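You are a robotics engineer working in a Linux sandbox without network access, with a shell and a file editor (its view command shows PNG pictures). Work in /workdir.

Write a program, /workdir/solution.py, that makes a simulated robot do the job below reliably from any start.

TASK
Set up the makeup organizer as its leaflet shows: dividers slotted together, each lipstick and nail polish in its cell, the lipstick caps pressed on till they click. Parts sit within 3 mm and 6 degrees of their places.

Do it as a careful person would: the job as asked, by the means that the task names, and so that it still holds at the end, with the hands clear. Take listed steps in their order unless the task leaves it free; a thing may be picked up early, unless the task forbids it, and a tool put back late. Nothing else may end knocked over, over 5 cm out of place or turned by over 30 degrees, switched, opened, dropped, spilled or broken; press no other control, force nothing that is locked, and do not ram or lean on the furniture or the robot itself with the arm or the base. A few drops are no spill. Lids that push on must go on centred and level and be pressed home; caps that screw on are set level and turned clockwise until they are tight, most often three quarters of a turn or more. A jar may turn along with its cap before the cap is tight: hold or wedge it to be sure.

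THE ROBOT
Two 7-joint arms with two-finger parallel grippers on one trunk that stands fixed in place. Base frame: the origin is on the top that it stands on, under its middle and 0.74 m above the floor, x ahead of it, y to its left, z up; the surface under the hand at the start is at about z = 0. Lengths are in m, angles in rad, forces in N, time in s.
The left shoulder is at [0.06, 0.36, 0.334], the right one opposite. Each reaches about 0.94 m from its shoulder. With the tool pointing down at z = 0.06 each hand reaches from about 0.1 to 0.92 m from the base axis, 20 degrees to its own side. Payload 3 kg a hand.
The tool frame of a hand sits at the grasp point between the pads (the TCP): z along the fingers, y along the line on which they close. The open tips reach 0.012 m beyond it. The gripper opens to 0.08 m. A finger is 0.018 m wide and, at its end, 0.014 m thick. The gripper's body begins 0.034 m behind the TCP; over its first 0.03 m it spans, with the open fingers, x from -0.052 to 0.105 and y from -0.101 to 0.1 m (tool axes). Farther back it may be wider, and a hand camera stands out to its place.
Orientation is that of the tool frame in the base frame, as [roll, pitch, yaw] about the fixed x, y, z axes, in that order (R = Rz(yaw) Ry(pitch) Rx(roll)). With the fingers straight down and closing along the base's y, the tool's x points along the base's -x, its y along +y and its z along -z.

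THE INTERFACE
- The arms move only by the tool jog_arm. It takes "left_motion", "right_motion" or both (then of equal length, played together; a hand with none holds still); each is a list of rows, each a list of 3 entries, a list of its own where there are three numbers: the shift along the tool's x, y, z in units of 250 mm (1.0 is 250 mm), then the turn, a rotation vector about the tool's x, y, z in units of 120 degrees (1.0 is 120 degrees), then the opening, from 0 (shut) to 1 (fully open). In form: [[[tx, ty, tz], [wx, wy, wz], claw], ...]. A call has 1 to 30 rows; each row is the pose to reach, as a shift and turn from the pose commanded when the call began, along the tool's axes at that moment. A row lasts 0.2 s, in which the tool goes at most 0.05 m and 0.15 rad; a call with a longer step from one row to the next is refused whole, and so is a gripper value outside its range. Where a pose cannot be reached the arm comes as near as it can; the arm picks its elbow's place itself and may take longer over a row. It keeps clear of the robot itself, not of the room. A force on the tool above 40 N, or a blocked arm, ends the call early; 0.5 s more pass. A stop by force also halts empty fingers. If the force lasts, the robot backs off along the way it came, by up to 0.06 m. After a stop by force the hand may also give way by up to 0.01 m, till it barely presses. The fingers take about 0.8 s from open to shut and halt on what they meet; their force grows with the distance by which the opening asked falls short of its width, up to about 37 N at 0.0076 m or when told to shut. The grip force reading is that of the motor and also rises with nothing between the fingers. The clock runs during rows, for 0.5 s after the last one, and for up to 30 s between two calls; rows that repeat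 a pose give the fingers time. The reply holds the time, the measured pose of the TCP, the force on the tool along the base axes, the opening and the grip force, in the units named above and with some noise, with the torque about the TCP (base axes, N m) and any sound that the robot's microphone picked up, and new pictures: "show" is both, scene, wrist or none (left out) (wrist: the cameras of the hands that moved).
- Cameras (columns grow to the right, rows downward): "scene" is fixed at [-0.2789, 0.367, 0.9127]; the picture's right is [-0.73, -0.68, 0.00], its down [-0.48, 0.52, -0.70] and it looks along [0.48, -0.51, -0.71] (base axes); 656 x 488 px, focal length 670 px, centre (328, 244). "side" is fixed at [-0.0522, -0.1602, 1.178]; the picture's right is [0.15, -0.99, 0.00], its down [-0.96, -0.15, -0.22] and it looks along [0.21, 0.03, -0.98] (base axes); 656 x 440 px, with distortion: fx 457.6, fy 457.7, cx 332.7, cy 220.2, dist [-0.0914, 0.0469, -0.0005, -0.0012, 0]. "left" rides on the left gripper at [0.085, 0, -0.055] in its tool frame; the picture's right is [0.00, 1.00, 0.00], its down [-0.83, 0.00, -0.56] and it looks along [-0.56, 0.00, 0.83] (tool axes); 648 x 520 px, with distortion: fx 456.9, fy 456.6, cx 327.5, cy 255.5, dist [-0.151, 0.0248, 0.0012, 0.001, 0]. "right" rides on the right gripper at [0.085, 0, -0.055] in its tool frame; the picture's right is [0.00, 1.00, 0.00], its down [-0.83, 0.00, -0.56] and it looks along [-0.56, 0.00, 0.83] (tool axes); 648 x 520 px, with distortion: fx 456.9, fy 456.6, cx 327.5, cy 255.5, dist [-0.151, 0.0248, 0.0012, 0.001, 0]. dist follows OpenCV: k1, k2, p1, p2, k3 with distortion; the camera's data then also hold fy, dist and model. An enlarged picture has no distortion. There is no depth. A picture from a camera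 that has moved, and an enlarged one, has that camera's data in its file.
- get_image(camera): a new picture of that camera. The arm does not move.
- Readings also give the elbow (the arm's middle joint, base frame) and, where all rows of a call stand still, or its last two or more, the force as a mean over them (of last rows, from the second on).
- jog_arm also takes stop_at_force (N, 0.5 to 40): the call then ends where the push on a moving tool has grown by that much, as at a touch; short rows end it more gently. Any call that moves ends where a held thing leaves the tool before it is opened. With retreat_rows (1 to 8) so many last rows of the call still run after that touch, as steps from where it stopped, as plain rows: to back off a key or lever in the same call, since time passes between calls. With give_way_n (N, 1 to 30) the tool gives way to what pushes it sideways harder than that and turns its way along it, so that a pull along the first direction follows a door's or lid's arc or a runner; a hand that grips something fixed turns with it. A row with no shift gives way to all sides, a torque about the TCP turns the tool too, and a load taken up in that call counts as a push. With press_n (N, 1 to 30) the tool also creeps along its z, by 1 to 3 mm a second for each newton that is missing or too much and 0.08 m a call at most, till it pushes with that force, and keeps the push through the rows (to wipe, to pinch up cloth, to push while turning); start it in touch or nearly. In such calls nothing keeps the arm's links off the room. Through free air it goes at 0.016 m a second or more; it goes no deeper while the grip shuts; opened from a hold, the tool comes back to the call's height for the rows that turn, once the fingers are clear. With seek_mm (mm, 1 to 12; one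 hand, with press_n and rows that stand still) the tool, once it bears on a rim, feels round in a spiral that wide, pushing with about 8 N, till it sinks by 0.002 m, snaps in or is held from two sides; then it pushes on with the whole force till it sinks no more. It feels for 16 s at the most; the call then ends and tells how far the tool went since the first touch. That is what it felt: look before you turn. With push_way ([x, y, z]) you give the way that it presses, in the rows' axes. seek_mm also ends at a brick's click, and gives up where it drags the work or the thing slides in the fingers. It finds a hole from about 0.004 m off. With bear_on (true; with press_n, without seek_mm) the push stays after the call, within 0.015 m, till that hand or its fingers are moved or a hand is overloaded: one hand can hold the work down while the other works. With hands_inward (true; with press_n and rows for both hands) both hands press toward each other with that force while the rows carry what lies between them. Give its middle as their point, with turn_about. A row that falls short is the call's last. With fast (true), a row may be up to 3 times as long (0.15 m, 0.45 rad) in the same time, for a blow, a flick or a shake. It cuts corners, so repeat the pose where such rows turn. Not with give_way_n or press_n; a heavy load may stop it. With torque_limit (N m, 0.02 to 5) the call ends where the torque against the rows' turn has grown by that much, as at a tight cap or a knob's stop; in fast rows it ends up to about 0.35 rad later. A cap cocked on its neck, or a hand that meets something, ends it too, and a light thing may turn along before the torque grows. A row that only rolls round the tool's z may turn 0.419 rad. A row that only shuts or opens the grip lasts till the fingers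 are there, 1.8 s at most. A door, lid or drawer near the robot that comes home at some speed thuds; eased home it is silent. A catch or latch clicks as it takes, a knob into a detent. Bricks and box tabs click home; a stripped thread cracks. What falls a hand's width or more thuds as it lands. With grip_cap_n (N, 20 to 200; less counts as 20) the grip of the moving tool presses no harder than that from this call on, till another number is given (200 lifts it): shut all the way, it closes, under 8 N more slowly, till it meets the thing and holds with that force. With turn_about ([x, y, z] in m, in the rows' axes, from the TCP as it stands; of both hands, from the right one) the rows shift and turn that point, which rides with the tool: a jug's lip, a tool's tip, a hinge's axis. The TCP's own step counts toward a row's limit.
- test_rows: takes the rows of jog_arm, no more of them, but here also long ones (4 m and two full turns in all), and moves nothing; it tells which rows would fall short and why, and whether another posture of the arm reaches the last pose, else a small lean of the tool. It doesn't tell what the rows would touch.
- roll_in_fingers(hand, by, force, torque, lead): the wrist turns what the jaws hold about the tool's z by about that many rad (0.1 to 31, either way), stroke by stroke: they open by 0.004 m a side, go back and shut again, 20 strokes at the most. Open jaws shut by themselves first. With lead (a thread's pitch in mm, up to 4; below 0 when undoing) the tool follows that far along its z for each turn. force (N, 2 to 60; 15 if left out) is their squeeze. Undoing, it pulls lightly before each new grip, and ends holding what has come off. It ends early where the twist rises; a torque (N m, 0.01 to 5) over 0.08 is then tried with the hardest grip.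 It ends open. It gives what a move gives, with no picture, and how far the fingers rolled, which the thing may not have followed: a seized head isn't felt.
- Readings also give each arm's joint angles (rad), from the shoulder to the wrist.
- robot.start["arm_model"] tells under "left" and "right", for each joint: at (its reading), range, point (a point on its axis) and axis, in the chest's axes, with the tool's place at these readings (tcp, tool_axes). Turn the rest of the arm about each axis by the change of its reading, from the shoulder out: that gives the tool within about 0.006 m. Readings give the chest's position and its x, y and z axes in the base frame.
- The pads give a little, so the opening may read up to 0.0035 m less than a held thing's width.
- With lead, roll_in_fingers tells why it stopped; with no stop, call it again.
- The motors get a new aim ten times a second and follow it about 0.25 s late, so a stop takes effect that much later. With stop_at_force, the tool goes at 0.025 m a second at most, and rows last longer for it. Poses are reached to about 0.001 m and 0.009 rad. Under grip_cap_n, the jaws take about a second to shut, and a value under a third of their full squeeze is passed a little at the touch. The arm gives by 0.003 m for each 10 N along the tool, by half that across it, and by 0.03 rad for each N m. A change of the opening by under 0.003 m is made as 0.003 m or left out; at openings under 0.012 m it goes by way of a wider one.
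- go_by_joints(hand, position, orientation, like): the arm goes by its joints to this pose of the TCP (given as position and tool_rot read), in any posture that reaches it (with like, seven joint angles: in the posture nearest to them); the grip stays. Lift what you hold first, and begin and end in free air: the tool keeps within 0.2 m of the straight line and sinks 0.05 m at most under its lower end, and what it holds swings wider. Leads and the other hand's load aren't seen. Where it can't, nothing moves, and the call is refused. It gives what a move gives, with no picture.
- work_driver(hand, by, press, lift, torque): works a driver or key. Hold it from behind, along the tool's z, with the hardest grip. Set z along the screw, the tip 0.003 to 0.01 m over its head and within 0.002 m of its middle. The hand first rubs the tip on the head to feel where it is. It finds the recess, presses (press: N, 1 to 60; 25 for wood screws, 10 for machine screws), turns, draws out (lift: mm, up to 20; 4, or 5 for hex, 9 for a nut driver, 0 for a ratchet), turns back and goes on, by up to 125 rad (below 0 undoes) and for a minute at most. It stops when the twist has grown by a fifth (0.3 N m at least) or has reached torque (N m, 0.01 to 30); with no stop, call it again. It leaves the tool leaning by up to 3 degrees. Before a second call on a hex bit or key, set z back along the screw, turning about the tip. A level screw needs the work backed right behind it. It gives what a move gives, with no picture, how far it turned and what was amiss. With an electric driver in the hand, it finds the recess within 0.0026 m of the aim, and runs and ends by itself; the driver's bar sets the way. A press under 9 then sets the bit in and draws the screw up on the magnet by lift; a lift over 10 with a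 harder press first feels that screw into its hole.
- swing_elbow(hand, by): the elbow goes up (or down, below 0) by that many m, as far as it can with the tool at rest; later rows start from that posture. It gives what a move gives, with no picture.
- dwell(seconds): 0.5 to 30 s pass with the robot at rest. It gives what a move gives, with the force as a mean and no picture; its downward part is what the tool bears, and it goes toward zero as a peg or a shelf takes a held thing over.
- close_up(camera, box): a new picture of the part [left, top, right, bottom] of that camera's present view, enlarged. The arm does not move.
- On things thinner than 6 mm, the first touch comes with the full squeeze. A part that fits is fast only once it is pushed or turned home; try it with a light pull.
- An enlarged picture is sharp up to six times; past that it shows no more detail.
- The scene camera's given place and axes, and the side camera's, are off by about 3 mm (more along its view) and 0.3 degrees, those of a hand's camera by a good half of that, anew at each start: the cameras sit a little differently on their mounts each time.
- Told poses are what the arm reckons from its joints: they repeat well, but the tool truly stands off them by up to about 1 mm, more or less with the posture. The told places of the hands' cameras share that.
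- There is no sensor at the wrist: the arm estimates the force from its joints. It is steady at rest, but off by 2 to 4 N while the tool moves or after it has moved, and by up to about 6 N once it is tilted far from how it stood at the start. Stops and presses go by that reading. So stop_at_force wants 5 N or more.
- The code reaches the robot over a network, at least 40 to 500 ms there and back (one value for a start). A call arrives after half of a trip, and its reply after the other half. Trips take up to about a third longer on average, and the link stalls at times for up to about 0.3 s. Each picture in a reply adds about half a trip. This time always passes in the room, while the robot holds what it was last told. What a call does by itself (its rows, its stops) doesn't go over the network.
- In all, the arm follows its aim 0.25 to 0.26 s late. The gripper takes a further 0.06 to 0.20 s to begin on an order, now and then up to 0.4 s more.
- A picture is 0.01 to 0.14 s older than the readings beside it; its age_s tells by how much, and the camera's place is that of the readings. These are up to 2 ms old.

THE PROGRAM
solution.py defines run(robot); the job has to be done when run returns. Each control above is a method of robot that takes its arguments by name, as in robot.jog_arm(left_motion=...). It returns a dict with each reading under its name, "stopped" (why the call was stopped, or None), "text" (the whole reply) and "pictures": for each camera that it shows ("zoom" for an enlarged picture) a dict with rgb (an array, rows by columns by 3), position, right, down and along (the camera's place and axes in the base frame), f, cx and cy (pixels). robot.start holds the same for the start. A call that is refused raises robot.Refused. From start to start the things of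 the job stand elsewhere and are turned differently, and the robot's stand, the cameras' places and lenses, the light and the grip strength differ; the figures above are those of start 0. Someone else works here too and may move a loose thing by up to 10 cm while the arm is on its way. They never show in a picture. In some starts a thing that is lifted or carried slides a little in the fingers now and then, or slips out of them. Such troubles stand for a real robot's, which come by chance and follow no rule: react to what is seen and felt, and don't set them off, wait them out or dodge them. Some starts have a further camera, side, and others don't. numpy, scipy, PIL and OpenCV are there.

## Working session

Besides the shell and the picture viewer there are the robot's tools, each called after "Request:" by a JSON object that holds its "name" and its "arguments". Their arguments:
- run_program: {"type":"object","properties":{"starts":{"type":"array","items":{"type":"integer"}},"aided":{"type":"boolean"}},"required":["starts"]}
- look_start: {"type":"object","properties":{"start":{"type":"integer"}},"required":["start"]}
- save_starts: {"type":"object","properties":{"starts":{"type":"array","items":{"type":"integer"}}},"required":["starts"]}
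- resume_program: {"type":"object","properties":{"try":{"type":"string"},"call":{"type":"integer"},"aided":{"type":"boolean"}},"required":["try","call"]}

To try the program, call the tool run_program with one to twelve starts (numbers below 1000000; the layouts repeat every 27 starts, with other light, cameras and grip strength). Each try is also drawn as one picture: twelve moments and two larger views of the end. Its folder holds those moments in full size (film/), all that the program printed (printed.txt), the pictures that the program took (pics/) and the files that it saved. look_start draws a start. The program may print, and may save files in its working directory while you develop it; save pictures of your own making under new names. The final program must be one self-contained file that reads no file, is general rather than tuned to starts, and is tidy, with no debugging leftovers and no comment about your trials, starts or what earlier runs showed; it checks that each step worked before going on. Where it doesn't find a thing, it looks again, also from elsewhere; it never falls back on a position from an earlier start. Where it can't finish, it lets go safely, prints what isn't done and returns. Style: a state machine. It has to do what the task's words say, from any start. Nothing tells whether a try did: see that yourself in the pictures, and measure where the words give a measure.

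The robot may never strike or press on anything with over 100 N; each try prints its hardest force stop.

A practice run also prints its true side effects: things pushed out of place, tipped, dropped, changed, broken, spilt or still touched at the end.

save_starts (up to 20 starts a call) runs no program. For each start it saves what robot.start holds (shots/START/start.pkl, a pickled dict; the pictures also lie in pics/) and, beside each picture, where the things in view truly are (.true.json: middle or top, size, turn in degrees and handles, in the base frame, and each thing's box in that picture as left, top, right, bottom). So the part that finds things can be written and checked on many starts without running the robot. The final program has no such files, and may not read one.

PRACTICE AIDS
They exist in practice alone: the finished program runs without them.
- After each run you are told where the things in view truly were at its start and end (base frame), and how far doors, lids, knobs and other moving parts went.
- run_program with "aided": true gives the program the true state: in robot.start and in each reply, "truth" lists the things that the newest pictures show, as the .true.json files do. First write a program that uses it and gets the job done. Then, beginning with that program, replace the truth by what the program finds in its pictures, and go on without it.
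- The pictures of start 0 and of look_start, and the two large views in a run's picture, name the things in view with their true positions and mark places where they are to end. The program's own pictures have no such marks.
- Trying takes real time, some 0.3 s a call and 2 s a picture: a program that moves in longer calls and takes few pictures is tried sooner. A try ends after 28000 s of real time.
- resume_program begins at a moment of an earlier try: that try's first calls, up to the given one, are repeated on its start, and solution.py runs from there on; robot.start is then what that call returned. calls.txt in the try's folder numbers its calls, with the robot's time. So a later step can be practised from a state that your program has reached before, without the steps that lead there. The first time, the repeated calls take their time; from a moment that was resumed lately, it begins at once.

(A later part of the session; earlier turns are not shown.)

```bash
cd /workdir/dev; ls; wc -l src/*.py; cat src/a_geom.py src/b_arm.py
```

```text
allt.pkl
base0.py
build.sh
cal.pkl
cal2.pkl
col.pkl
col.py
dbg.py
dims.py
ed.py
exp1.py
exp2.py
exp3.py
exp4.py
exp5.py
exp6.py
exp7.py
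exp8.py
expc.py
kin0.py
km.py
lg
lib.py
load.py
mkheld.py
mont.py
off.py
py
resume.py
show.py
sm
src
src_old
stats.py
t1.py
t10.py
t11.py
t12.py
t13.py
t14.py
t15.py
t16.py
t17.py
t18.py
t19.py
t2.py
t20.py
t21.py
t22.py
t23.py
t24.py
t25.py
t26.py
t27.py
t28.py
t3.py
t30.py
t31.py
t32.py
t33.py
t34.py
t35.py
t36.py
t37.py
t38.py
t4.py
t40.py
t41.py
t5.py
t6.py
t7.py
t8.py
t9.py
zm.py
   111 src/a_geom.py
   381 src/b_arm.py
   129 src/c_drive.py
   283 src/d_things.py
   309 src/e_see.py
   282 src/f_find.py
   314 src/g_plan.py
   477 src/h_job.py
  2286 total
"""Set up the makeup organizer: dividers, lipsticks, caps, nail polishes.

Lengths are in metres and angles in radians. A pose is a 4 x 4 matrix in the base frame.
"""
import collections
import contextlib
import functools
import itertools
import math

import cv2
import numpy as np
from scipy.spatial.transform import Rotation

MM = 0.001
DEG = math.pi / 180
X, Y, Z = 0, 1, 2
UP = np.array([0.0, 0.0, 1.0])
CIRCLE = np.radians(np.arange(0, 360, 15))


class Setback(Exception):
    """A step did not work; the job looks again and decides anew."""


# ---------------------------------------------------------------- geometry

def rot(axis, angle):
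    """Rotation matrices about a coordinate axis, for one angle or an array of them."""
    angle = np.asarray(angle, float)
    cos, sin = np.cos(angle), np.sin(angle)
    i, j = (axis + 1) % 3, (axis + 2) % 3
    matrix = np.zeros(angle.shape + (3, 3))
    matrix[..., axis, axis] = 1
    matrix[..., i, i] = matrix[..., j, j] = cos
    matrix[..., j, i], matrix[..., i, j] = sin, -sin
    return matrix


def make_pose(position=(0, 0, 0), rotation=np.eye(3)):
    pose = np.eye(4)
    pose[:3, :3], pose[:3, 3] = rotation, position
    return pose


def shift(x=0.0, y=0.0, z=0.0):
    return make_pose((x, y, z))


def turn(axis, angle):
    return make_pose(rotation=rot(axis, angle))


def inverse(pose):
    return make_pose(-pose[:3, :3].T @ pose[:3, 3], pose[:3, :3].T)


def apply(pose, points):
    return np.asarray(points, float) @ pose[:3, :3].T + pose[:3, 3]


def twist_pose(twist):
    """The pose for a shift and a rotation vector, given as six numbers."""
    return make_pose(twist[:3], Rotation.from_rotvec(twist[3:]).as_matrix())


def twist_between(start, end):
    """The shift and rotation vector from one pose to another, in the axes of the first."""
    step = inverse(start) @ end
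    return np.concatenate([step[:3, 3], Rotation.from_matrix(step[:3, :3]).as_rotvec()])


def adjoint(pose):
    """The matrix that takes a small twist from a pose's own axes to those in which the pose is given."""
    rotation = pose[:3, :3]
    return np.block([[rotation, np.cross(pose[:3, 3], rotation.T).T], [np.zeros((3, 3)), rotation]])


def above(pose, height, way=UP):
    return shift(*way * height) @ pose


def line_between(start, end, step=0.02):
    """Poses along a straight move, without its start."""
    twist = twist_between(start, end)
    count = max(1, math.ceil(max(norm(twist[:3]), 0.1 * norm(twist[3:])) / step))
    return [start @ twist_pose(twist * k / count) for k in range(1, count + 1)]


def norm(vector):
    return np.linalg.norm(vector, axis=-1)


def unit(vector):
    vector = np.asarray(vector, float)
    return vector / np.maximum(norm(vector), 1e-12)[..., None]


def wrap(angle, period=2 * math.pi):
    return (angle + period / 2) % period - period / 2


def heading(vector):
    return math.atan2(vector[Y], vector[X])


def flat_distance(pose, other):
    return norm(pose[:2, 3] - other[:2, 3])


TOOL_DOWN = turn(Y, math.pi)


# ---------------------------------------------------------------- the arms and what they may hit

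UPPER_ARM = np.array([0.0825, 0, 0.316])
FOREARM = np.array([-0.0825, 0, 0.384])
WRIST_TO_TOOL = np.array([-0.088, 0, 0.207])
PARKED = np.array([-0.8, -0.3, 0.0, 2.35, 0.0, 1.09, -0.3])
READY = np.array([0.2, -0.35, 0.0, 2.4, 0.0, 1.09, 0.0])

# Balls that cover the right arm: link, centre in that link's frame, radius. The left arm mirrors it.
BALLS = np.array([
    (0, 0, 0, -0.30, 0.075), (0, -0.07, 0, -0.29, 0.08), (0, 0, 0, -0.24, 0.068), (0, 0, 0, -0.18, 0.06),
    (0, 0, 0, -0.12, 0.06), (1, 0, -0.08, 0, 0.06), (1, 0, -0.03, 0, 0.062), (1, 0, -0.025, -0.07, 0.06),
    (2, 0, 0.03, 0, 0.062), (2, 0, 0.08, 0, 0.06), (2, 0, 0.025, 0.07, 0.06), (2, 0, 0, 0.12, 0.06),
    (2, 0, 0, 0.17, 0.06), (3, 0, 0, 0.216, 0.06), (3, 0.03, 0.015, 0.265, 0.055),
    (3, 0.0825, 0.06, 0.316, 0.055), (3, 0.0825, 0.02, 0.316, 0.055), (4, 0, -0.02, 0, 0.055),
    (4, 0, -0.06, 0, 0.055), (4, -0.06, -0.01, 0.05, 0.055), (4, -0.0825, 0, 0.1, 0.06),
    (5, 0, 0, -0.22, 0.06), (5, 0, 0.04, -0.175, 0.05), (5, 0, 0.078, -0.125, 0.036),
    (5, 0, 0.088, -0.07, 0.036), (5, 0, 0.075, 0, 0.055), (6, 0, 0, 0, 0.052), (6, -0.085, 0, 0.01, 0.048),
    (6, -0.085, 0, -0.035, 0.05), (7, 0, 0, -0.135, 0.048), (7, 0, 0.075, -0.088, 0.03),
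    (7, 0, -0.075, -0.088, 0.03), (7, 0, 0, -0.08, 0.035), (7, 0, 0.078, -0.058, 0.027),
    (7, 0, -0.078, -0.058, 0.027), (7, 0.087, 0, -0.058, 0.025)])
BALL_LINK, BALL_CENTRE, BALL_RADIUS = BALLS[:, 0].astype(int), BALLS[:, 1:4], BALLS[:, 4]
OWN_PAIRS = np.array([(i, j) for i, j in itertools.combinations(range(len(BALLS)), 2)
                      if (BALL_LINK[i] <= 1 and BALL_LINK[j] >= 5) or (BALL_LINK[i] <= 3 and BALL_LINK[j] >= 6)
                      or (BALL_LINK[i] == 5 and BALL_CENTRE[i, Z] < -0.1 and BALL_CENTRE[j, Z] > -0.1
                          and BALL_LINK[j] == 7)])
TRUNK = np.array([(0.015 - 0.225 * z, 0, z, 0.025) for z in np.arange(0.1, 0.76, 0.03)]
                 + [(x, 0, 0.08, 0.032) for x in (-0.09, -0.05, -0.01, 0.035)] + [(0, 0, 0.025, 0.05)]
                 + [(-0.14, y, 0.82, 0.07) for y in (-0.05, 0, 0.05)])
# The robot keeps its hands out of these balls round the foot of each arm, given from the shoulder.
BERTH = np.array([(0, 0, z, 0.106) for z in (-0.3, -0.265, -0.23, -0.195)] + [(-0.07, 0, -0.29, 0.106)])
ABOVE_THINGS, ABOVE_LEAFLET = 0.07, 0.27
ARM_MARGIN = 0.012
HAND_MARGIN = 0.022
JOINT_WEIGHTS = np.array([1, 1, 1, 1, 0.6, 0.6, 0.3])
FULL_OPENING = 0.08


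def hand_boxes(opening):
    """The lowest and highest corners of boxes that cover a hand, in its tool frame."""
    half = opening / 2
    return np.array([
        [(-0.032, -0.102, -0.125), (0.032, 0.102, -0.034)],
        [(-0.045, -0.045, -0.21), (0.045, 0.045, -0.1)],
        [(-0.052, -0.05, -0.1), (-0.03, 0.05, -0.043)],
        [(0.03, -0.018, -0.09), (0.09, 0.018, -0.046)],
        [(0.09, -0.018, -0.09), (0.104, 0.018, -0.055)],
        [(-0.009, half, -0.008), (0.009, half + 0.0145, 0.012)],
        [(-0.009, -half - 0.0145, -0.008), (0.009, -half, 0.012)],
        [(-0.0105, half, -0.034), (0.0105, half + 0.026, -0.008)],
        [(-0.0105, -half - 0.026, -0.034), (0.0105, -half, -0.008)]])


def box_corners(boxes):
    picks = np.array(list(itertools.product((0, 1), repeat=3)))
    return boxes[:, picks, np.arange(3)].reshape(-1, 3)


def box_gap(boxes, pose, balls):
    """The least distance between boxes that ride on a pose and balls (x, y, z, radius)."""
    local = (balls[:, :3] - pose[:3, 3]) @ pose[:3, :3]
    near = ((local > boxes[:, 0].min(0) - 0.04 - balls[:, 3:]) & (local < boxes[:, 1].max(0) + 0.04 + balls[:, 3:])).all(1)
    if not near.any():
        return 0.04
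    local = local[near, None]
    beyond = np.maximum(boxes[:, 0] - local, local - boxes[:, 1])
    distance = norm(np.maximum(beyond, 0)) + np.minimum(beyond.max(-1), 0)
    return min(0.04, (distance - balls[near, 3:]).min())


class Arm:
    """One arm's kinematics, and what it was last told."""

    def __init__(self, name, start):
        model = start["arm_model"][name]
        self.name = name
        self.shoulder = np.array(start["chest position"]) + model["point"][0]
        self.mirror = np.array([1.0, np.sign(model["axis"][0][Z]), 1.0])
        self.limits = np.array(model["range"])
        self.joints = self.pose = self.aim = self.force = self.gap = None
        self.opening = FULL_OPENING
        self.load = self.held_gap = None
        self.mount_error = np.eye(4)
        self.calibrated = False
        self.mat_tint = None

    def read(self, reply):
        name = self.name
        self.joints = np.array(reply[name + "_joint angles"])
        self.pose = make_pose(reply[name + "_position"],
                              Rotation.from_euler("xyz", reply[name + "_tool_rot"]).as_matrix())
        self.force = np.array(reply[name + "_ft_force"])
        self.gap = reply[name + "_finger_gap"]

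    @staticmethod
    def chain(joints):
        """Origins and axes of the links of a right arm, about its shoulder."""
        axes = [np.broadcast_to(np.eye(3), joints.shape[:-1] + (3, 3))]
        for k in range(7):
            axes.append(axes[-1] @ rot(Y if k % 2 else Z, joints[..., k]))
        elbow = axes[3] @ UPPER_ARM
        wrist = elbow + axes[4] @ FOREARM
        return [0 * elbow] * 4 + [elbow, wrist, wrist, wrist + axes[6] @ WRIST_TO_TOOL], axes

    def to_chain(self, pose):
        return (pose[:3, 3] - self.shoulder) * self.mirror, pose[:3, :3] * np.outer(self.mirror, self.mirror)

    def tool_at(self, joints):
        origins, axes = self.chain(joints)
        poses = np.tile(np.eye(4), joints.shape[:-1] + (1, 1))
        poses[..., :3, :3] = axes[7] * np.outer(self.mirror, self.mirror)
        poses[..., :3, 3] = origins[7] * self.mirror + self.shoulder
        return poses

    def ball_centres(self, joints):
        origins, axes = self.chain(joints)
        origins, axes = np.stack(origins, -2)[..., BALL_LINK, :], np.stack(axes, -3)[..., BALL_LINK, :, :]
        return (origins + (axes @ BALL_CENTRE[:, :, None])[..., 0]) * self.mirror + self.shoulder

    def balls(self, joints=None):
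        return np.column_stack([self.ball_centres(self.joints if joints is None else joints), BALL_RADIUS])

    def joint_room(self, joints):
        return np.minimum(joints - self.limits[:, 0], self.limits[:, 1] - joints).min(-1)

    def postures(self, pose):
        """The joint angles that reach a pose, for a sweep of the last joint."""
        position, rotation = self.to_chain(pose)
        q7 = np.arange(self.limits[6, 0], self.limits[6, 1], 0.04)
        hand = rotation @ rot(Z, -q7)
        wrist = position - hand @ WRIST_TO_TOOL
        upper, fore = norm(UPPER_ARM), norm(FOREARM)
        bend = (norm(wrist) ** 2 - upper ** 2 - fore ** 2) / (2 * upper * fore)
        q4 = (np.arccos(np.clip(bend, -1, 1)) + math.atan2(UPPER_ARM[X], UPPER_ARM[Z])
              - math.atan2(FOREARM[X], FOREARM[Z]))
        in_forearm = rot(Y, -q4) @ UPPER_ARM + FOREARM
        in_hand = np.einsum("nji,nj->ni", hand, wrist)
        sine = -in_hand[:, Y] / in_forearm[:, X]
        valid = (abs(bend) < 1) & (abs(sine) < 1)
        hand, q4, q7, in_forearm, in_hand, sine = (a[valid] for a in (hand, q4, q7, in_forearm, in_hand, sine))
        found = []
        for q5 in (np.arcsin(sine), wrap(math.pi - np.arcsin(sine))):
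            q6 = wrap(np.arctan2(in_forearm[:, X] * np.cos(q5), in_forearm[:, Z])
                      - np.arctan2(in_hand[:, X], in_hand[:, Z]))
            axes = hand @ rot(Y, -q6) @ rot(Z, -q5) @ rot(Y, -q4)
            q1 = np.arctan2(axes[:, Y, Z], axes[:, X, Z])
            q2 = np.arccos(np.clip(axes[:, Z, Z], -1, 1))
            q3 = np.arctan2(axes[:, Z, Y], -axes[:, Z, X])
            found.append(np.column_stack([q1, q2, q3, q4, q5, q6, q7]))
            found.append(np.column_stack([wrap(q1 + math.pi), -q2, wrap(q3 + math.pi), q4, q5, q6, q7]))
        found = np.concatenate(found)
        return found[self.joint_room(found) > 0]

    def follow(self, joints, pose):
        """The least change of these postures that brings the tool to a nearby pose, and which got there."""
        position, rotation = self.to_chain(pose)
        for _ in range(4):
            origins, axes = self.chain(joints)
            error = np.hstack([position - origins[7],
                               Rotation.from_matrix(rotation @ axes[7].transpose(0, 2, 1)).as_rotvec()])
            lines = np.stack([axes[k + 1][..., Y if k % 2 else Z] for k in range(7)], 1)
            levers = origins[7][:, None] - np.stack(origins[1:], 1)
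            jacobian = np.concatenate([np.cross(lines, levers), lines], 2)
            normal = jacobian.transpose(0, 2, 1) @ jacobian + 1e-5 * np.eye(6)
            joints = joints + (jacobian @ np.linalg.solve(normal, error[..., None]))[..., 0]
        return joints, norm(error) < 0.002

    def strain(self, joints):
        """How awkward postures are: twisted, stretched or near the end of a joint's range."""
        return (0.4 * abs(joints[..., 2]) + 0.4 * abs(joints[..., 4]) + 0.08 * abs(joints[..., 6] + 0.4)
                + 6 * np.maximum(0.25 - self.joint_room(joints), 0) + 1.5 * np.maximum(1.2 - joints[..., 3], 0)
                + 2 * np.maximum(0.35 - joints[..., 5], 0) + 1.5 * np.maximum(abs(joints[..., 0]) - 1.9, 0))

    def is_near(self, joints, distance):
        """Whether all links are within a distance of where they are in a posture."""
        return norm(self.ball_centres(joints) - self.ball_centres(self.joints)).max() < distance


class Room:
    """Distances between the robot and everything else."""

    def __init__(self, arms, table):
        self.arms, self.table = arms, table

    def other(self, arm):
        return next(a for a in self.arms if a is not arm)

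    @property
    def floor(self):
        """How low a hand may go: it stays high until the leaflet has been found."""
        return ABOVE_LEAFLET if self.table.leaflet.pose is None else 0.0

    def obstacles(self, *but):
        """The trunk, the arms' feet and the surfaces of all things that are not in a hand, as balls."""
        fixed = np.concatenate([TRUNK] + [arm.balls()[BALL_LINK == 0] for arm in self.arms]) + (0, 0, 0, 6 * MM)
        return np.concatenate([fixed] + [thing.balls() for thing in self.table.known(*but)
                                         if thing.base not in self.arms])

    def hand_gap(self, pose, opening, balls):
        """The least distance of a hand from the balls and the edge of the work space."""
        boxes = hand_boxes(opening)
        corners = apply(pose, box_corners(boxes))
        return min(box_gap(boxes, pose, balls), self.table.inside(corners).min())

    def hand_height(self, pose, opening):
        return apply(pose, box_corners(hand_boxes(opening)))[:, Z].min() - self.floor

    def arm_gap(self, arm, joints, other_joints=None):
        """For each posture, the least distance of the links from the robot itself and from the room."""
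        centres = arm.ball_centres(joints)
        first, second = OWN_PAIRS.T
        gaps = [norm(centres[:, first] - centres[:, second]) - BALL_RADIUS[first] - BALL_RADIUS[second]]
        berth = np.concatenate([BERTH + np.append(each.shoulder, 0) for each in self.arms])
        gaps.append((norm(centres[:, BALL_LINK == 7, None] - berth[:, :3]) - berth[:, 3]).min(-1)
                    - BALL_RADIUS[BALL_LINK == 7] + ARM_MARGIN)
        centres, radii = centres[:, BALL_LINK >= 2], BALL_RADIUS[BALL_LINK >= 2]
        links = BALL_LINK[BALL_LINK >= 2] < 7
        balls = np.concatenate([TRUNK, self.other(arm).balls(other_joints)])
        flat = centres.reshape(-1, 3)
        squares = (flat ** 2).sum(1)[:, None] + (balls[:, :3] ** 2).sum(1) - 2 * flat @ balls[:, :3].T
        gaps.append((np.sqrt(np.maximum(squares, 0)) - balls[:, 3]).min(1).reshape(len(joints), -1) - radii - 0.008)
        lowest = np.maximum(ABOVE_THINGS, self.floor * (centres[:, links, X] > 0.3))
        gaps.append(centres[:, links, Z] - radii[links] - lowest)
        gaps.append(self.table.inside(centres) - radii + 0.015)
        if self.table.leaflet.pose is not None:
            gaps.append(self.table.leaflet.distance(centres[:, links]) - radii[links] - 0.005)
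        return np.concatenate(gaps, 1).min(1)

    def best_posture(self, arm, poses, other_joints=PARKED, shun=()):
        """The easiest way for an arm to run straight through the poses: (cost, first joints) or None.

        The last pose is the tightest, so the search begins there and works back.
        """
        joints = arm.postures(poses[-1])
        cost = arm.strain(joints)
        order = np.argsort(cost)[arm.joint_room(joints[np.argsort(cost)]) > 0.04]
        if not len(order):
            return None
        joints, cost = joints[order], cost[order]
        gap = self.arm_gap(arm, joints, other_joints)
        keep = np.flatnonzero(gap > ARM_MARGIN)
        keep = keep[::max(1, len(keep) // 24)]
        joints, cost, gap = joints[keep], cost[keep], gap[keep]
        for later, earlier in zip(poses[:0:-1], poses[-2::-1]):
            for pose in line_between(later, earlier, 0.04):
                if not len(joints):
                    return None
                moved, arrived = arm.follow(joints, pose)
                gap = np.minimum(gap, self.arm_gap(arm, moved, other_joints))
                keep = (arrived & (gap > ARM_MARGIN) & (arm.joint_room(moved) > 0.03)
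                        & (abs(moved - joints).max(1) < 0.6))
                joints, cost, gap = moved[keep], np.maximum(cost, arm.strain(moved))[keep], gap[keep]
        cost = cost + 40 * np.maximum(0.04 - gap, 0)
        for name, bad in shun:
            if name == arm.name and len(joints):
                cost[abs(joints - bad).max(1) < 0.25] = np.inf
                cost += norm(twist_between(arm.tool_at(bad), poses[0]) * np.repeat([1, 0.1], 3)) < 0.04
        if not np.isfinite(cost).any():
            return None
        return cost.min(), joints[cost.argmin()]


class Route:
    """A search for a way through free air from where an arm is to a posture. Each attempt gives another way."""

    def __init__(self, room, arm, goal, attempt):
        self.room, self.arm, self.attempt = room, arm, attempt
        self.balls = room.obstacles()
        self.ends = np.array([arm.joints, goal])
        poses = [arm.tool_at(joints) for joints in self.ends]
        self.end_places = np.array([pose[:3, 3] for pose in poses])
        self.end_arm_gaps = room.arm_gap(arm, self.ends)
        self.end_hand_gaps = np.array([self.hand_gap(pose) for pose in poses])

    def hand_gap(self, pose):
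        load, opening = self.arm.load, max(self.arm.opening, self.arm.gap)
        gap = min(self.room.hand_gap(pose, opening, self.balls), self.room.hand_height(pose, opening) - 0.03)
        return gap if load is None else min(gap, load.gap_to(pose @ load.local, self.balls))

    def is_clear(self, start, end):
        """Whether the arm can go between two postures with all joints turning evenly.

        Only near the two ends of the route may it come as close to anything as it is there.
        """
        count = max(3, math.ceil(abs(end - start).max() / 0.04))
        joints = np.linspace(start, end, count)
        needed = (self.end_arm_gaps + 0.01 * norm(joints[:, None] - self.ends)).min(1)
        if (self.room.arm_gap(self.arm, joints) < np.minimum(needed, ARM_MARGIN + 0.005) - 0.002).any():
            return False
        poses = self.arm.tool_at(joints)
        places = poses[:, :3, 3]
        if places[:, Z].min() < min(places[0, Z], places[-1, Z]) - 0.035:
            return False
        needed = (self.end_hand_gaps + 0.15 * norm(places[:, None] - self.end_places)).min(1)
        return all(self.hand_gap(pose) > min(least, HAND_MARGIN) - 0.002 for pose, least in zip(poses, needed))

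    def raised(self, joints):
        """A posture and those that bring the hand straight up from it."""
        arm, chain = self.arm, [joints]
        for rise in (0.03, 0.05, 0.07):
            higher, arrived = arm.follow(chain[-1][None], shift(z=rise) @ arm.tool_at(chain[-1]))
            if not (arrived[0] and arm.joint_room(higher[0]) > 0.02 and self.is_clear(chain[-1], higher[0])):
                break
            chain.append(higher[0])
        return chain

    def steps(self):
        """The postures to go through, each a short way from the last, or None. A load is kept low."""
        corners = self.find()
        if corners is None:
            return None
        path, stride = [self.ends[0]], (0.9, 0.6, 1.4)[self.attempt % 3]
        for corner in corners:
            count = math.ceil(norm((corner - path[-1]) * JOINT_WEIGHTS) / stride)
            path += list(np.linspace(path[-1], corner, count + 1)[1:])
        for k in 2 * list(range(1, len(path) - 1)) if self.arm.load and not self.attempt else ():
            path[k] = self.lowered(*path[k - 1:k + 2])
        return path[1:]

    def lowered(self, before, joints, after):
        pose = self.arm.tool_at(joints)
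        excess = pose[Z, 3] - self.end_places[:, Z].min()
        for share in (1, 0.6, 0.3) if excess > 0.01 else ():
            (lower,), (arrived,) = self.arm.follow(joints[None], above(pose, -share * excess))
            if (arrived and self.arm.strain(lower) < self.arm.strain(joints) + 0.3
                    and self.is_clear(before, lower) and self.is_clear(lower, after)):
                return lower
        return joints

    def find(self):
        start, goal = self.ends
        if self.attempt > 1 and self.is_clear(start, READY) and self.is_clear(READY, goal):
            return [READY, goal]
        if self.is_clear(start, goal):
            return [goal]
        trees = [[(joints, k - 1) for k, joints in enumerate(self.raised(end))] for end in self.ends]
        random, limits = np.random.default_rng(self.attempt), self.arm.limits
        grown = trees
        for count in range(500):
            for tree in grown:
                facing = trees[tree is trees[0]]
                nearest = self.nearest(facing, tree[-1][0])
                if self.is_clear(tree[-1][0], facing[nearest][0]):
                    path = self.branch(tree, len(tree) - 1)[::-1] + self.branch(facing, nearest)
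                    return self.shorten(path if tree is trees[0] else path[::-1])
            middle = (READY, start, goal, start + (goal - start) * random.random())[count % 4]
            aim = np.clip(middle + random.normal(0, min(0.02 * count, 0.7), 7), *(limits + (0.1, -0.1)).T)
            grown = [tree for tree in trees if self.grow(tree, aim)]
        return None

    def grow(self, tree, aim):
        nearest = self.nearest(tree, aim)
        origin = tree[nearest][0]
        for reach in (1.2, 0.4):
            joints = origin + (aim - origin) * min(1, reach / max(norm(aim - origin), 1e-6))
            if self.arm.tool_at(joints)[Z, 3] > 0.15 and self.is_clear(origin, joints):
                tree.append((joints, nearest))
                return True
        return False

    @staticmethod
    def nearest(tree, joints):
        return int(norm((np.array([node[0] for node in tree]) - joints) * JOINT_WEIGHTS).argmin())

    @staticmethod
    def branch(tree, index):
        found = []
        while index >= 0:
            joints, index = tree[index]
            found.append(joints)
        return found

    def shorten(self, path):
        kept, index = [], 0
        while index < len(path) - 1:
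            index = next((k for k in range(len(path) - 1, index + 1, -1) if self.is_clear(path[index], path[k])),
                         index + 1)
            kept.append(path[index])
        return kept
```

```bash
cd /workdir/dev; cat src/c_drive.py src/d_things.py
```

```text
# ---------------------------------------------------------------- moving and taking pictures

CAMERA_MOUNT = shift(0.085, 0, -0.055) @ turn(Y, -34.2 * DEG) @ turn(Z, 90 * DEG)
ROW_SHIFT, ROW_TURN, MOST_ROWS = 0.25, 120 * DEG, 30
FINE_PIXEL = 0.12 * MM


class Driver:
    """The robot's controls, in terms of poses."""

    def __init__(self, robot, table):
        self.robot = robot
        self.arms = [Arm(name, robot.start) for name in ("left", "right")]
        self.room = Room(self.arms, table)
        self.shunned = []
        self.reply = None
        self.take(robot.start)
        for arm in self.arms:
            arm.aim = arm.pose

    def take(self, reply):
        self.reply = reply
        for arm in self.arms:
            arm.read(reply)
        for arm in self.arms:
            if arm.load is not None and arm.gap < 0.4 * arm.held_gap:
                dropped, arm.load, arm.aim = arm.load, None, arm.pose
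                dropped.lose()
                raise Setback("the %s slipped out of the fingers" % dropped.name)

    @staticmethod
    def rows(arm, twists):
        return [[(twist[:3] / ROW_SHIFT).tolist(), (twist[3:] / ROW_TURN).tolist(), arm.opening / FULL_OPENING]
                for twist in twists]

    def jog(self, arm, goal, step=0.03, pause=0, **options):
        """Move straight to a pose, so far in each row. Tells whether the hand arrived."""
        twist = twist_between(arm.aim, goal)
        count = max(1, math.ceil(max(norm(twist[:3]) / step, norm(twist[3:]) / 0.12)))
        if count + pause > MOST_ROWS:
            return (self.jog(arm, arm.aim @ twist_pose(twist / 2), step, **options)
                    and self.jog(arm, goal, step, pause, **options))
        twists = [twist * min(k / count, 1) for k in range(1, count + pause + 1)]
        self.take(self.robot.jog_arm(**{arm.name + "_motion": self.rows(arm, twists)}, **options))
        text = self.reply["text"]
        arrived = not self.reply["stopped"] and "out of reach" not in text
        if "on the row's line" in text:
            done = twist_between(arm.aim, arm.pose)[:3] @ twist[:3] / max(norm(twist[:3]) ** 2, 1e-12)
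            arm.aim = arm.aim @ twist_pose(twist * np.clip(done, 0, 1))
        else:
            arm.aim = goal if arrived else arm.pose
        return arrived

    def feel(self, arm, goal, step, force):
        """Move slowly towards a pose till something pushes back. Tells whether the hand got there."""
        return self.jog(arm, goal, step, stop_at_force=force)

    def set_opening(self, arm, opening, **options):
        arm.opening = float(np.clip(opening, 0, FULL_OPENING))
        self.jog(arm, arm.aim, pause=2, **options)

    def travel(self, arm, joints):
        """Go through free air to a posture."""
        for attempt in range(3):
            if arm.is_near(joints, 2 * MM):
                return
            steps = Route(self.room, arm, joints, attempt).steps()
            if steps is None:
                break
            if all(self.go_by_joints(arm, step) for step in steps):
                return
        self.shunned.append((arm.name, joints))
        raise Setback("the %s arm found no way" % arm.name)

    def go_by_joints(self, arm, joints):
        """Go to a nearby posture; where the robot will not, lead the tool the same way. Tells whether it is there."""
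        pose = arm.tool_at(joints)
        try:
            self.take(self.robot.go_by_joints(
                hand=arm.name, position=pose[:3, 3].tolist(), like=joints.tolist(),
                orientation=Rotation.from_matrix(pose[:3, :3]).as_euler("xyz").tolist()))
            arrived = not self.reply["stopped"] and norm(arm.pose[:3, 3] - pose[:3, 3]) < 5 * MM
            arm.aim = pose if arrived else arm.pose
        except self.robot.Refused:
            arrived = all(self.jog(arm, between) for between in arm.tool_at(np.linspace(arm.joints, joints, 4)[1:]))
        return arrived and arm.is_near(joints, 0.06)

    def park(self, arm):
        if not arm.is_near(PARKED, 0.06):
            self.travel(arm, PARKED)

    def bring(self, arm, joints):
        """Get the other arm out of the way, then go to a posture."""
        self.park(self.room.other(arm))
        self.travel(arm, joints)

    def try_to_bring(self, arm, joints):
        load = arm.load
        try:
            self.bring(arm, joints)
        except Setback:
            if arm.load is not load:
                raise
            return False
        return True

    def picture(self, arm):
        return self.view(arm, self.robot.get_image(camera=arm.name)["pictures"][arm.name])

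    def close_up(self, view, points):
        """An enlarged picture of the part of a view, just taken, that holds these points."""
        pixels = np.clip(view.project(points), 0, view.size)
        low, high = pixels.min(0), pixels.max(0)
        share = max(((high - low + 30) / view.size).max(), FINE_PIXEL / view.pixel_size(points.mean(0)))
        half = view.size / 2 * min(share, 1)
        middle = np.clip((low + high) / 2, half, view.size - half)
        box = np.concatenate([middle - half, middle + half]).round().astype(int).tolist()
        return self.view(view.arm, self.robot.close_up(camera=view.arm.name, box=box)["pictures"]["zoom"])

    def view(self, arm, data):
        return View(data, arm, np.concatenate([TRUNK, arm.balls()[BALL_LINK <= 1], self.room.other(arm).balls()]))


def viewing_pose(point, distance, yaw, pitch):
    """The tool pose at which the hand's camera looks at a point; at 34 degrees of pitch it looks straight down."""
    rotation = (turn(Z, yaw) @ TOOL_DOWN @ turn(Y, pitch) @ CAMERA_MOUNT)[:3, :3]
    return make_pose(point, rotation) @ shift(z=-distance) @ inverse(CAMERA_MOUNT)


# ---------------------------------------------------------------- the things and their shapes

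MAT, RED, PINK, ORANGE, PURPLE, GOLD, BLACK, WOOD, DARK_WOOD, WHITE, LABEL = range(11)
COLOURS = {RED: "red", PINK: "pink", ORANGE: "orange", PURPLE: "purple"}
LIPSTICK, CAPPED, POLISH, CAP = "lipstick", "capped lipstick", "nail polish", "lipstick cap"
LONG, SHORT, TRAY, RACK, LEAFLET = "long divider", "short divider", "tray", "rack", "leaflet"
VAGUE = -1.0
SEAT = {TRAY: 10.3 * MM, RACK: 8 * MM}


def block(x, y, z, material, rounding=0.0):
    """A box between these bounds with edges of this radius, in mm. The edges of a vague one are not measured."""
    bounds = np.sort([x, y, z]) * MM
    return (*bounds.mean(1), *np.diff(bounds)[:, 0] / 2, False, material, rounding * MM)


def barrel(radius, z, material, rounding=0.0):
    return block((-radius, radius), (-radius, radius), z, material)[:6] + (True, material, rounding * MM)


def spans(end, slots, width):
    """The stretches between -end and end that slots of this width leave."""
    bounds = [-end] + [slot + side * width / 2 for slot in slots for side in (-1, 1)] + [end]
    return list(zip(bounds[::2], bounds[1::2]))


class Shape:
    """Boxes and upright cylinders in a thing's own frame, whose origin is in the middle of its foot."""

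    def __init__(self, solids):
        self.solids = table = np.array(solids, float)
        self.centres, self.halves = table[:, :3], table[:, 3:6]
        self.round, self.materials, self.rounding = table[:, 6] > 0, table[:, 7].astype(int), table[:, 8]
        self.bounds = np.array([(self.centres - self.halves).min(0), (self.centres + self.halves).max(0)])
        self.middle = self.bounds.mean(0)
        self.radius = norm(self.bounds[1] - self.middle)
        self.spacing = max(5 * MM, self.radius / 15)
        self.skin = self.sample_skin(self.spacing)

    def sample_skin(self, spacing):
        found = []
        for centre, half, is_round in zip(self.centres, self.halves, self.round):
            steps = [np.linspace(-1, 1, math.ceil(2 * h / spacing) + 1) for h in half]
            grid = np.stack(np.meshgrid(*steps), -1).reshape(-1, 3)
            grid = grid[abs(grid).max(1) == 1]
            if is_round:
                grid[:, :2] = unit(grid[:, :2]) * abs(grid[:, :2]).max(1, keepdims=True)
            found.append(centre + grid * half)
        found = np.concatenate(found)
        return found[np.unique(np.round(found / (spacing / 2)), axis=0, return_index=True)[1]]

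    def lowest(self, rotation):
        """The height of the shape's lowest point over its origin when it is turned so."""
        reach = self.halves * abs(rotation[Z])
        sideways = np.where(self.round, norm(reach[:, :2]), reach[:, :2].sum(1))
        return (self.centres @ rotation[Z] - sideways - reach[:, Z]).min()

    def cast(self, eye, rays):
        """How far each ray goes till it meets the shape, the solid that it meets, and the axis of that face."""
        start = eye - self.centres
        rays = np.where(abs(rays) < 1e-9, 1e-9, rays)[:, None]
        middle, reach = -start / rays, self.halves / abs(rays)
        if self.round.any():
            flat, sideways = start[self.round, :2], rays[..., :2]
            square = (sideways ** 2).sum(-1)
            closest = -(flat * sideways).sum(-1) / square
            chord = closest ** 2 - ((flat ** 2).sum(-1) - self.halves[self.round, 0] ** 2) / square
            middle[:, self.round, :2] = closest[..., None]
            reach[:, self.round, :2] = np.sqrt(np.maximum(chord, 0))[..., None]
        near = middle - reach
        enter = near.max(-1)
        enter[(enter >= (middle + reach).min(-1)) | (enter < 0)] = np.inf
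        each, solid = np.arange(len(rays)), enter.argmin(1)
        return enter[each, solid], solid, near[each, solid].argmax(-1)

    def edges(self, eye, spacing):
        """Points on the edges and outlines that an eye might see, their directions, and the shifts that round them."""
        found = []

        def add_line(middle, axis, half, inset=(0, 0, 0)):
            count = max(1, round(2 * half / spacing))
            along = np.eye(3)[axis]
            points = middle + np.outer((np.arange(count) + 0.5) / count * 2 - 1, along) * half
            found.append((points, 0 * points + along, 0 * points + inset))

        for centre, half, is_round, radius in zip(self.centres, self.halves, self.round, self.rounding):
            if radius >= 0 and is_round:
                angles = np.linspace(0, 2 * math.pi, max(8, round(2 * math.pi * half[X] / spacing)), endpoint=False)
                frames = rot(Z, angles)
                for side in (-1, 1):
                    points = centre + frames[..., X] * half[X] + (0, 0, side * half[Z])
                    found.append((points, frames[..., Y], 0 * points))
                    offset = (eye - centre)[:2]
                    if norm(offset) > 1.2 * half[X]:
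                        angle = heading(offset) + side * math.acos(half[X] / norm(offset))
                        add_line(centre + rot(Z, angle)[:, X] * half[X], Z, half[Z])
            elif radius >= 0:
                for axis, first, second in itertools.product(range(3), (-1, 1), (-1, 1)):
                    corner = np.roll((0, first, second), axis)
                    sight = (eye - centre - corner * half) * abs(corner)
                    if radius == 0 or (sight * corner).min() < 0:
                        outward = unit(np.cross(sight, np.eye(3)[axis]))
                        inset = radius * (outward * np.sign(outward @ corner) - corner)
                        add_line(centre + corner * half, axis, half[axis] - radius, inset)
        return [np.concatenate(column) for column in zip(*found)]


def tray_solids():
    """The label is on the front wall, at -y."""
    solids = [block((-82.3, 82.3), (-38.3, 38.3), (0, 10.3), WHITE, VAGUE),
              block((-40, 40), (-44.1, -43), (11.8, 28), LABEL)]
    for side in (-1, 1):
        solids += [block((-87, 87), (side * 38.3, side * 44), (3, 33), WHITE),
                   block((side * 82.3, side * 88), (-38.3, 38.3), (3, 33), WHITE)]
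        solids += [block(x, (side * 34.1, side * 38.3), (10.3, 33), WHITE) for x in spans(82.3, (-40, 0, 40), 4.6)]
        solids += [block((side * 78.2, side * 82.3), y, (10.3, 33), WHITE) for y in spans(34.1, (-4,), 4.6)]
    return solids


@functools.lru_cache(maxsize=None)
def shape_of(kind, colour):
    """The shapes of the things. A bevel is a step between two solids."""
    if kind == LIPSTICK:
        return Shape([barrel(12, (0, 35.8), colour), barrel(9, (35.8, 54.8), GOLD), barrel(7.8, (54.8, 56), GOLD),
                      barrel(6.2, (56, 60), colour, VAGUE), barrel(5, (60, 64.8), colour, VAGUE)])
    if kind == CAPPED:
        return Shape([barrel(12, (0, 35.8), colour), barrel(12, (35.8, 69.5), GOLD), barrel(11.1, (69.5, 70.4), GOLD)])
    if kind == POLISH:
        return Shape([block((-15.9, 15.9), (-15.9, 15.9), (0, 35.1), colour, 2.0), barrel(8.7, (35.1, 71.1), BLACK)])
    if kind == CAP:
        return Shape([barrel(12, (0, 33.7), GOLD), barrel(11.1, (33.7, 34.6), GOLD)])
    if kind == LONG:
        return Shape([block((-81.3, 81.3), (-2, 2), (1.2, 13.5), WOOD), block((-80.1, 80.1), (-2, 2), (0, 1.2), WOOD)]
                     + [block(x, (-2, 2), (13.5, 26.8), WOOD) for x in spans(81.3, (-40, 0, 40), 5.2)]
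                     + [block(x, (-2, 2), (26.8, 28), WOOD) for x in spans(80.1, (-40, 0, 40), 7.6)])
    if kind == SHORT:
        return Shape([block((-37.3, 37.3), (-2, 2), (14.5, 28), WOOD)]
                     + [block(x, (-2, 2), (1.2, 14.5), WOOD) for x in spans(37.3, (-4,), 5.1)]
                     + [block(x, (-2, 2), (0, 1.2), WOOD) for x in spans(36.1, (-4,), 7.5)])
    if kind == TRAY:
        return Shape(tray_solids())
    if kind == LEAFLET:
        return Shape([block((0, 3), (-211, 211), (0, 297), WHITE)])
    return Shape([block((-33.7, 33.7), (-77.7, 77.7), (0, 8), DARK_WOOD)]
                 + [block((-33.7, 33.7), y, (8, 18), DARK_WOOD) for y in spans(77.7, (-60, -20, 20, 60), 6)])


class Thing:
    """A thing of the job, and where it is believed to be.

    Its base is what it moves with: the tray, the rack, an arm, or None for the table. Its local pose is
    given in the base's frame, and is None while the thing is lost.
    """

    def __init__(self, kind, colour=None):
        self.colour = colour
        self.become(kind)
        self.base = self.local = self.hold = self.last_seen = None
        self.examined = False

    def become(self, kind):
        self.kind, self.shape = kind, shape_of(kind, self.colour)
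        self.name = (COLOURS[self.colour] + " " if self.colour else "") + kind

    @property
    def pose(self):
        if self.base is None or self.local is None:
            return self.local
        return None if self.base.pose is None else self.base.pose @ self.local

    @pose.setter
    def pose(self, pose):
        self.local = pose if self.base is None else inverse(self.base.pose) @ pose

    def put_on(self, base, pose):
        self.base = base
        self.pose = pose

    def lose(self):
        self.last_seen = self.pose
        self.base = self.local = None

    @property
    def middle(self):
        return apply(self.pose, self.shape.middle)

    @property
    def is_round(self):
        return self.kind in (LIPSTICK, CAPPED, CAP)

    @property
    def is_divider(self):
        return self.kind in (LONG, SHORT)

    @property
    def stands(self):
        return abs(self.pose[Z, Z]) > 0.95

    def spun(self, degrees):
        """The thing's pose, turned about the vertical through its middle."""
        middle = shift(*self.middle)
        return [middle @ turn(Z, angle * DEG) @ inverse(middle) @ self.pose for angle in degrees]

    def resting_poses(self):
        """For each way in which the thing can rest on the table, the usual first: its poses over the origin."""
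        standing, lying, flat, circle = np.eye(4), turn(Y, 90 * DEG), turn(X, 90 * DEG), range(0, 360, 15)
        ways = {LIPSTICK: [(standing, [0]), (lying, circle)], CAPPED: [(standing, [0]), (lying, circle)],
                POLISH: [(standing, circle[:6]), (lying, circle)],
                CAP: [(lying, circle[:12]), (standing, [0])],
                LONG: [(standing, circle[:12]), (flat, circle)],
                SHORT: [(standing, circle), (flat, circle), (inverse(flat), circle)],
                TRAY: [(standing, circle)], RACK: [(standing, circle)]}[self.kind]
        return [[self.set_down(turn(Z, yaw * DEG) @ tilt) for yaw in yaws] for tilt, yaws in ways]

    def set_down(self, orientation):
        rotation = orientation[:3, :3]
        middle = rotation @ self.shape.middle
        return make_pose((-middle[X], -middle[Y], -self.shape.lowest(rotation)), rotation)

    def level(self):
        """Take the last traces of tilt and height out of the pose of a thing that nearly rests on its base."""
        up = self.local[Z, :3]
        axis = abs(up).argmax()
        rest = unit(up * (1, 1, 0)) if self.is_round and axis != Z else np.eye(3)[axis] * np.sign(up[axis])
        if self.kind == LEAFLET or up @ rest < math.cos(5 * DEG):
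            return
        middle = shift(*self.shape.middle)
        local = self.local @ middle @ twist_pose(np.r_[0, 0, 0, np.cross(rest, up)]) @ inverse(middle)
        lift = local[Z, 3] + self.shape.lowest(local[:3, :3]) - (0 if self.base is None else SEAT[self.base.kind])
        if abs(lift) < 2.5 * MM:
            self.local = above(local, -lift)

    def with_riders(self, riders):
        """A stand-in that has the shape of this thing together with those that sit square on it."""
        whole, solids = Thing(self.kind), [self.shape.solids]
        for rider in riders:
            its, rotation = rider.shape.solids.copy(), np.eye(3) if rider.is_round else rider.local[:3, :3]
            its[:, :3], its[:, 3:6] = apply(rider.local, its[:, :3]), its[:, 3:6] @ abs(rotation).T
            solids.append(its)
        whole.shape = Shape(np.concatenate(solids))
        return whole

    def distance(self, points):
        """How far points are from the thing's bounding box."""
        local = apply(inverse(self.pose), points)
        return norm(np.maximum(np.maximum(self.shape.bounds[0] - local, local - self.shape.bounds[1]), 0))

    @property
    def skin(self):
        return apply(self.pose, self.shape.skin)

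    def balls(self):
        radius = max(0.3 * MM, self.shape.spacing - 6.5 * MM)
        return np.column_stack([self.skin, np.full(len(self.shape.skin), radius)])

    def gap_to(self, pose, balls):
        shape = self.shape
        return box_gap(np.stack([shape.centres - shape.halves, shape.centres + shape.halves], 1), pose, balls)

    def cast(self, eye, rays):
        """For unit rays in the base frame: the distance to the thing, its material there and the face's axis."""
        depth, material, face = np.full(len(rays), np.inf), np.zeros(len(rays), int), np.zeros(len(rays), int)
        offset = self.middle - eye
        near = offset @ offset - (rays @ offset) ** 2 < self.shape.radius ** 2
        if near.any():
            depth[near], solid, face[near] = self.shape.cast(apply(inverse(self.pose), eye),
                                                             rays[near] @ self.pose[:3, :3])
            material[near] = self.shape.materials[solid]
        return depth, material, face


def cast_all(things, eye, rays):
    """What each ray meets first: the distance, the material and a number for the face."""
    depth = np.where(rays[:, Z] < -1e-6, -(eye[Z] + 2 * MM) / np.minimum(rays[:, Z], -1e-6), 10.0)
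    material, face = np.full(len(rays), MAT), np.full(len(rays), -1)
    for index, thing in enumerate(things):
        its_depth, its_material, its_face = thing.cast(eye, rays)
        nearer = its_depth < depth
        depth[nearer], material[nearer] = its_depth[nearer], its_material[nearer]
        face[nearer] = 3 * index + its_face[nearer]
    return depth, material, face
```

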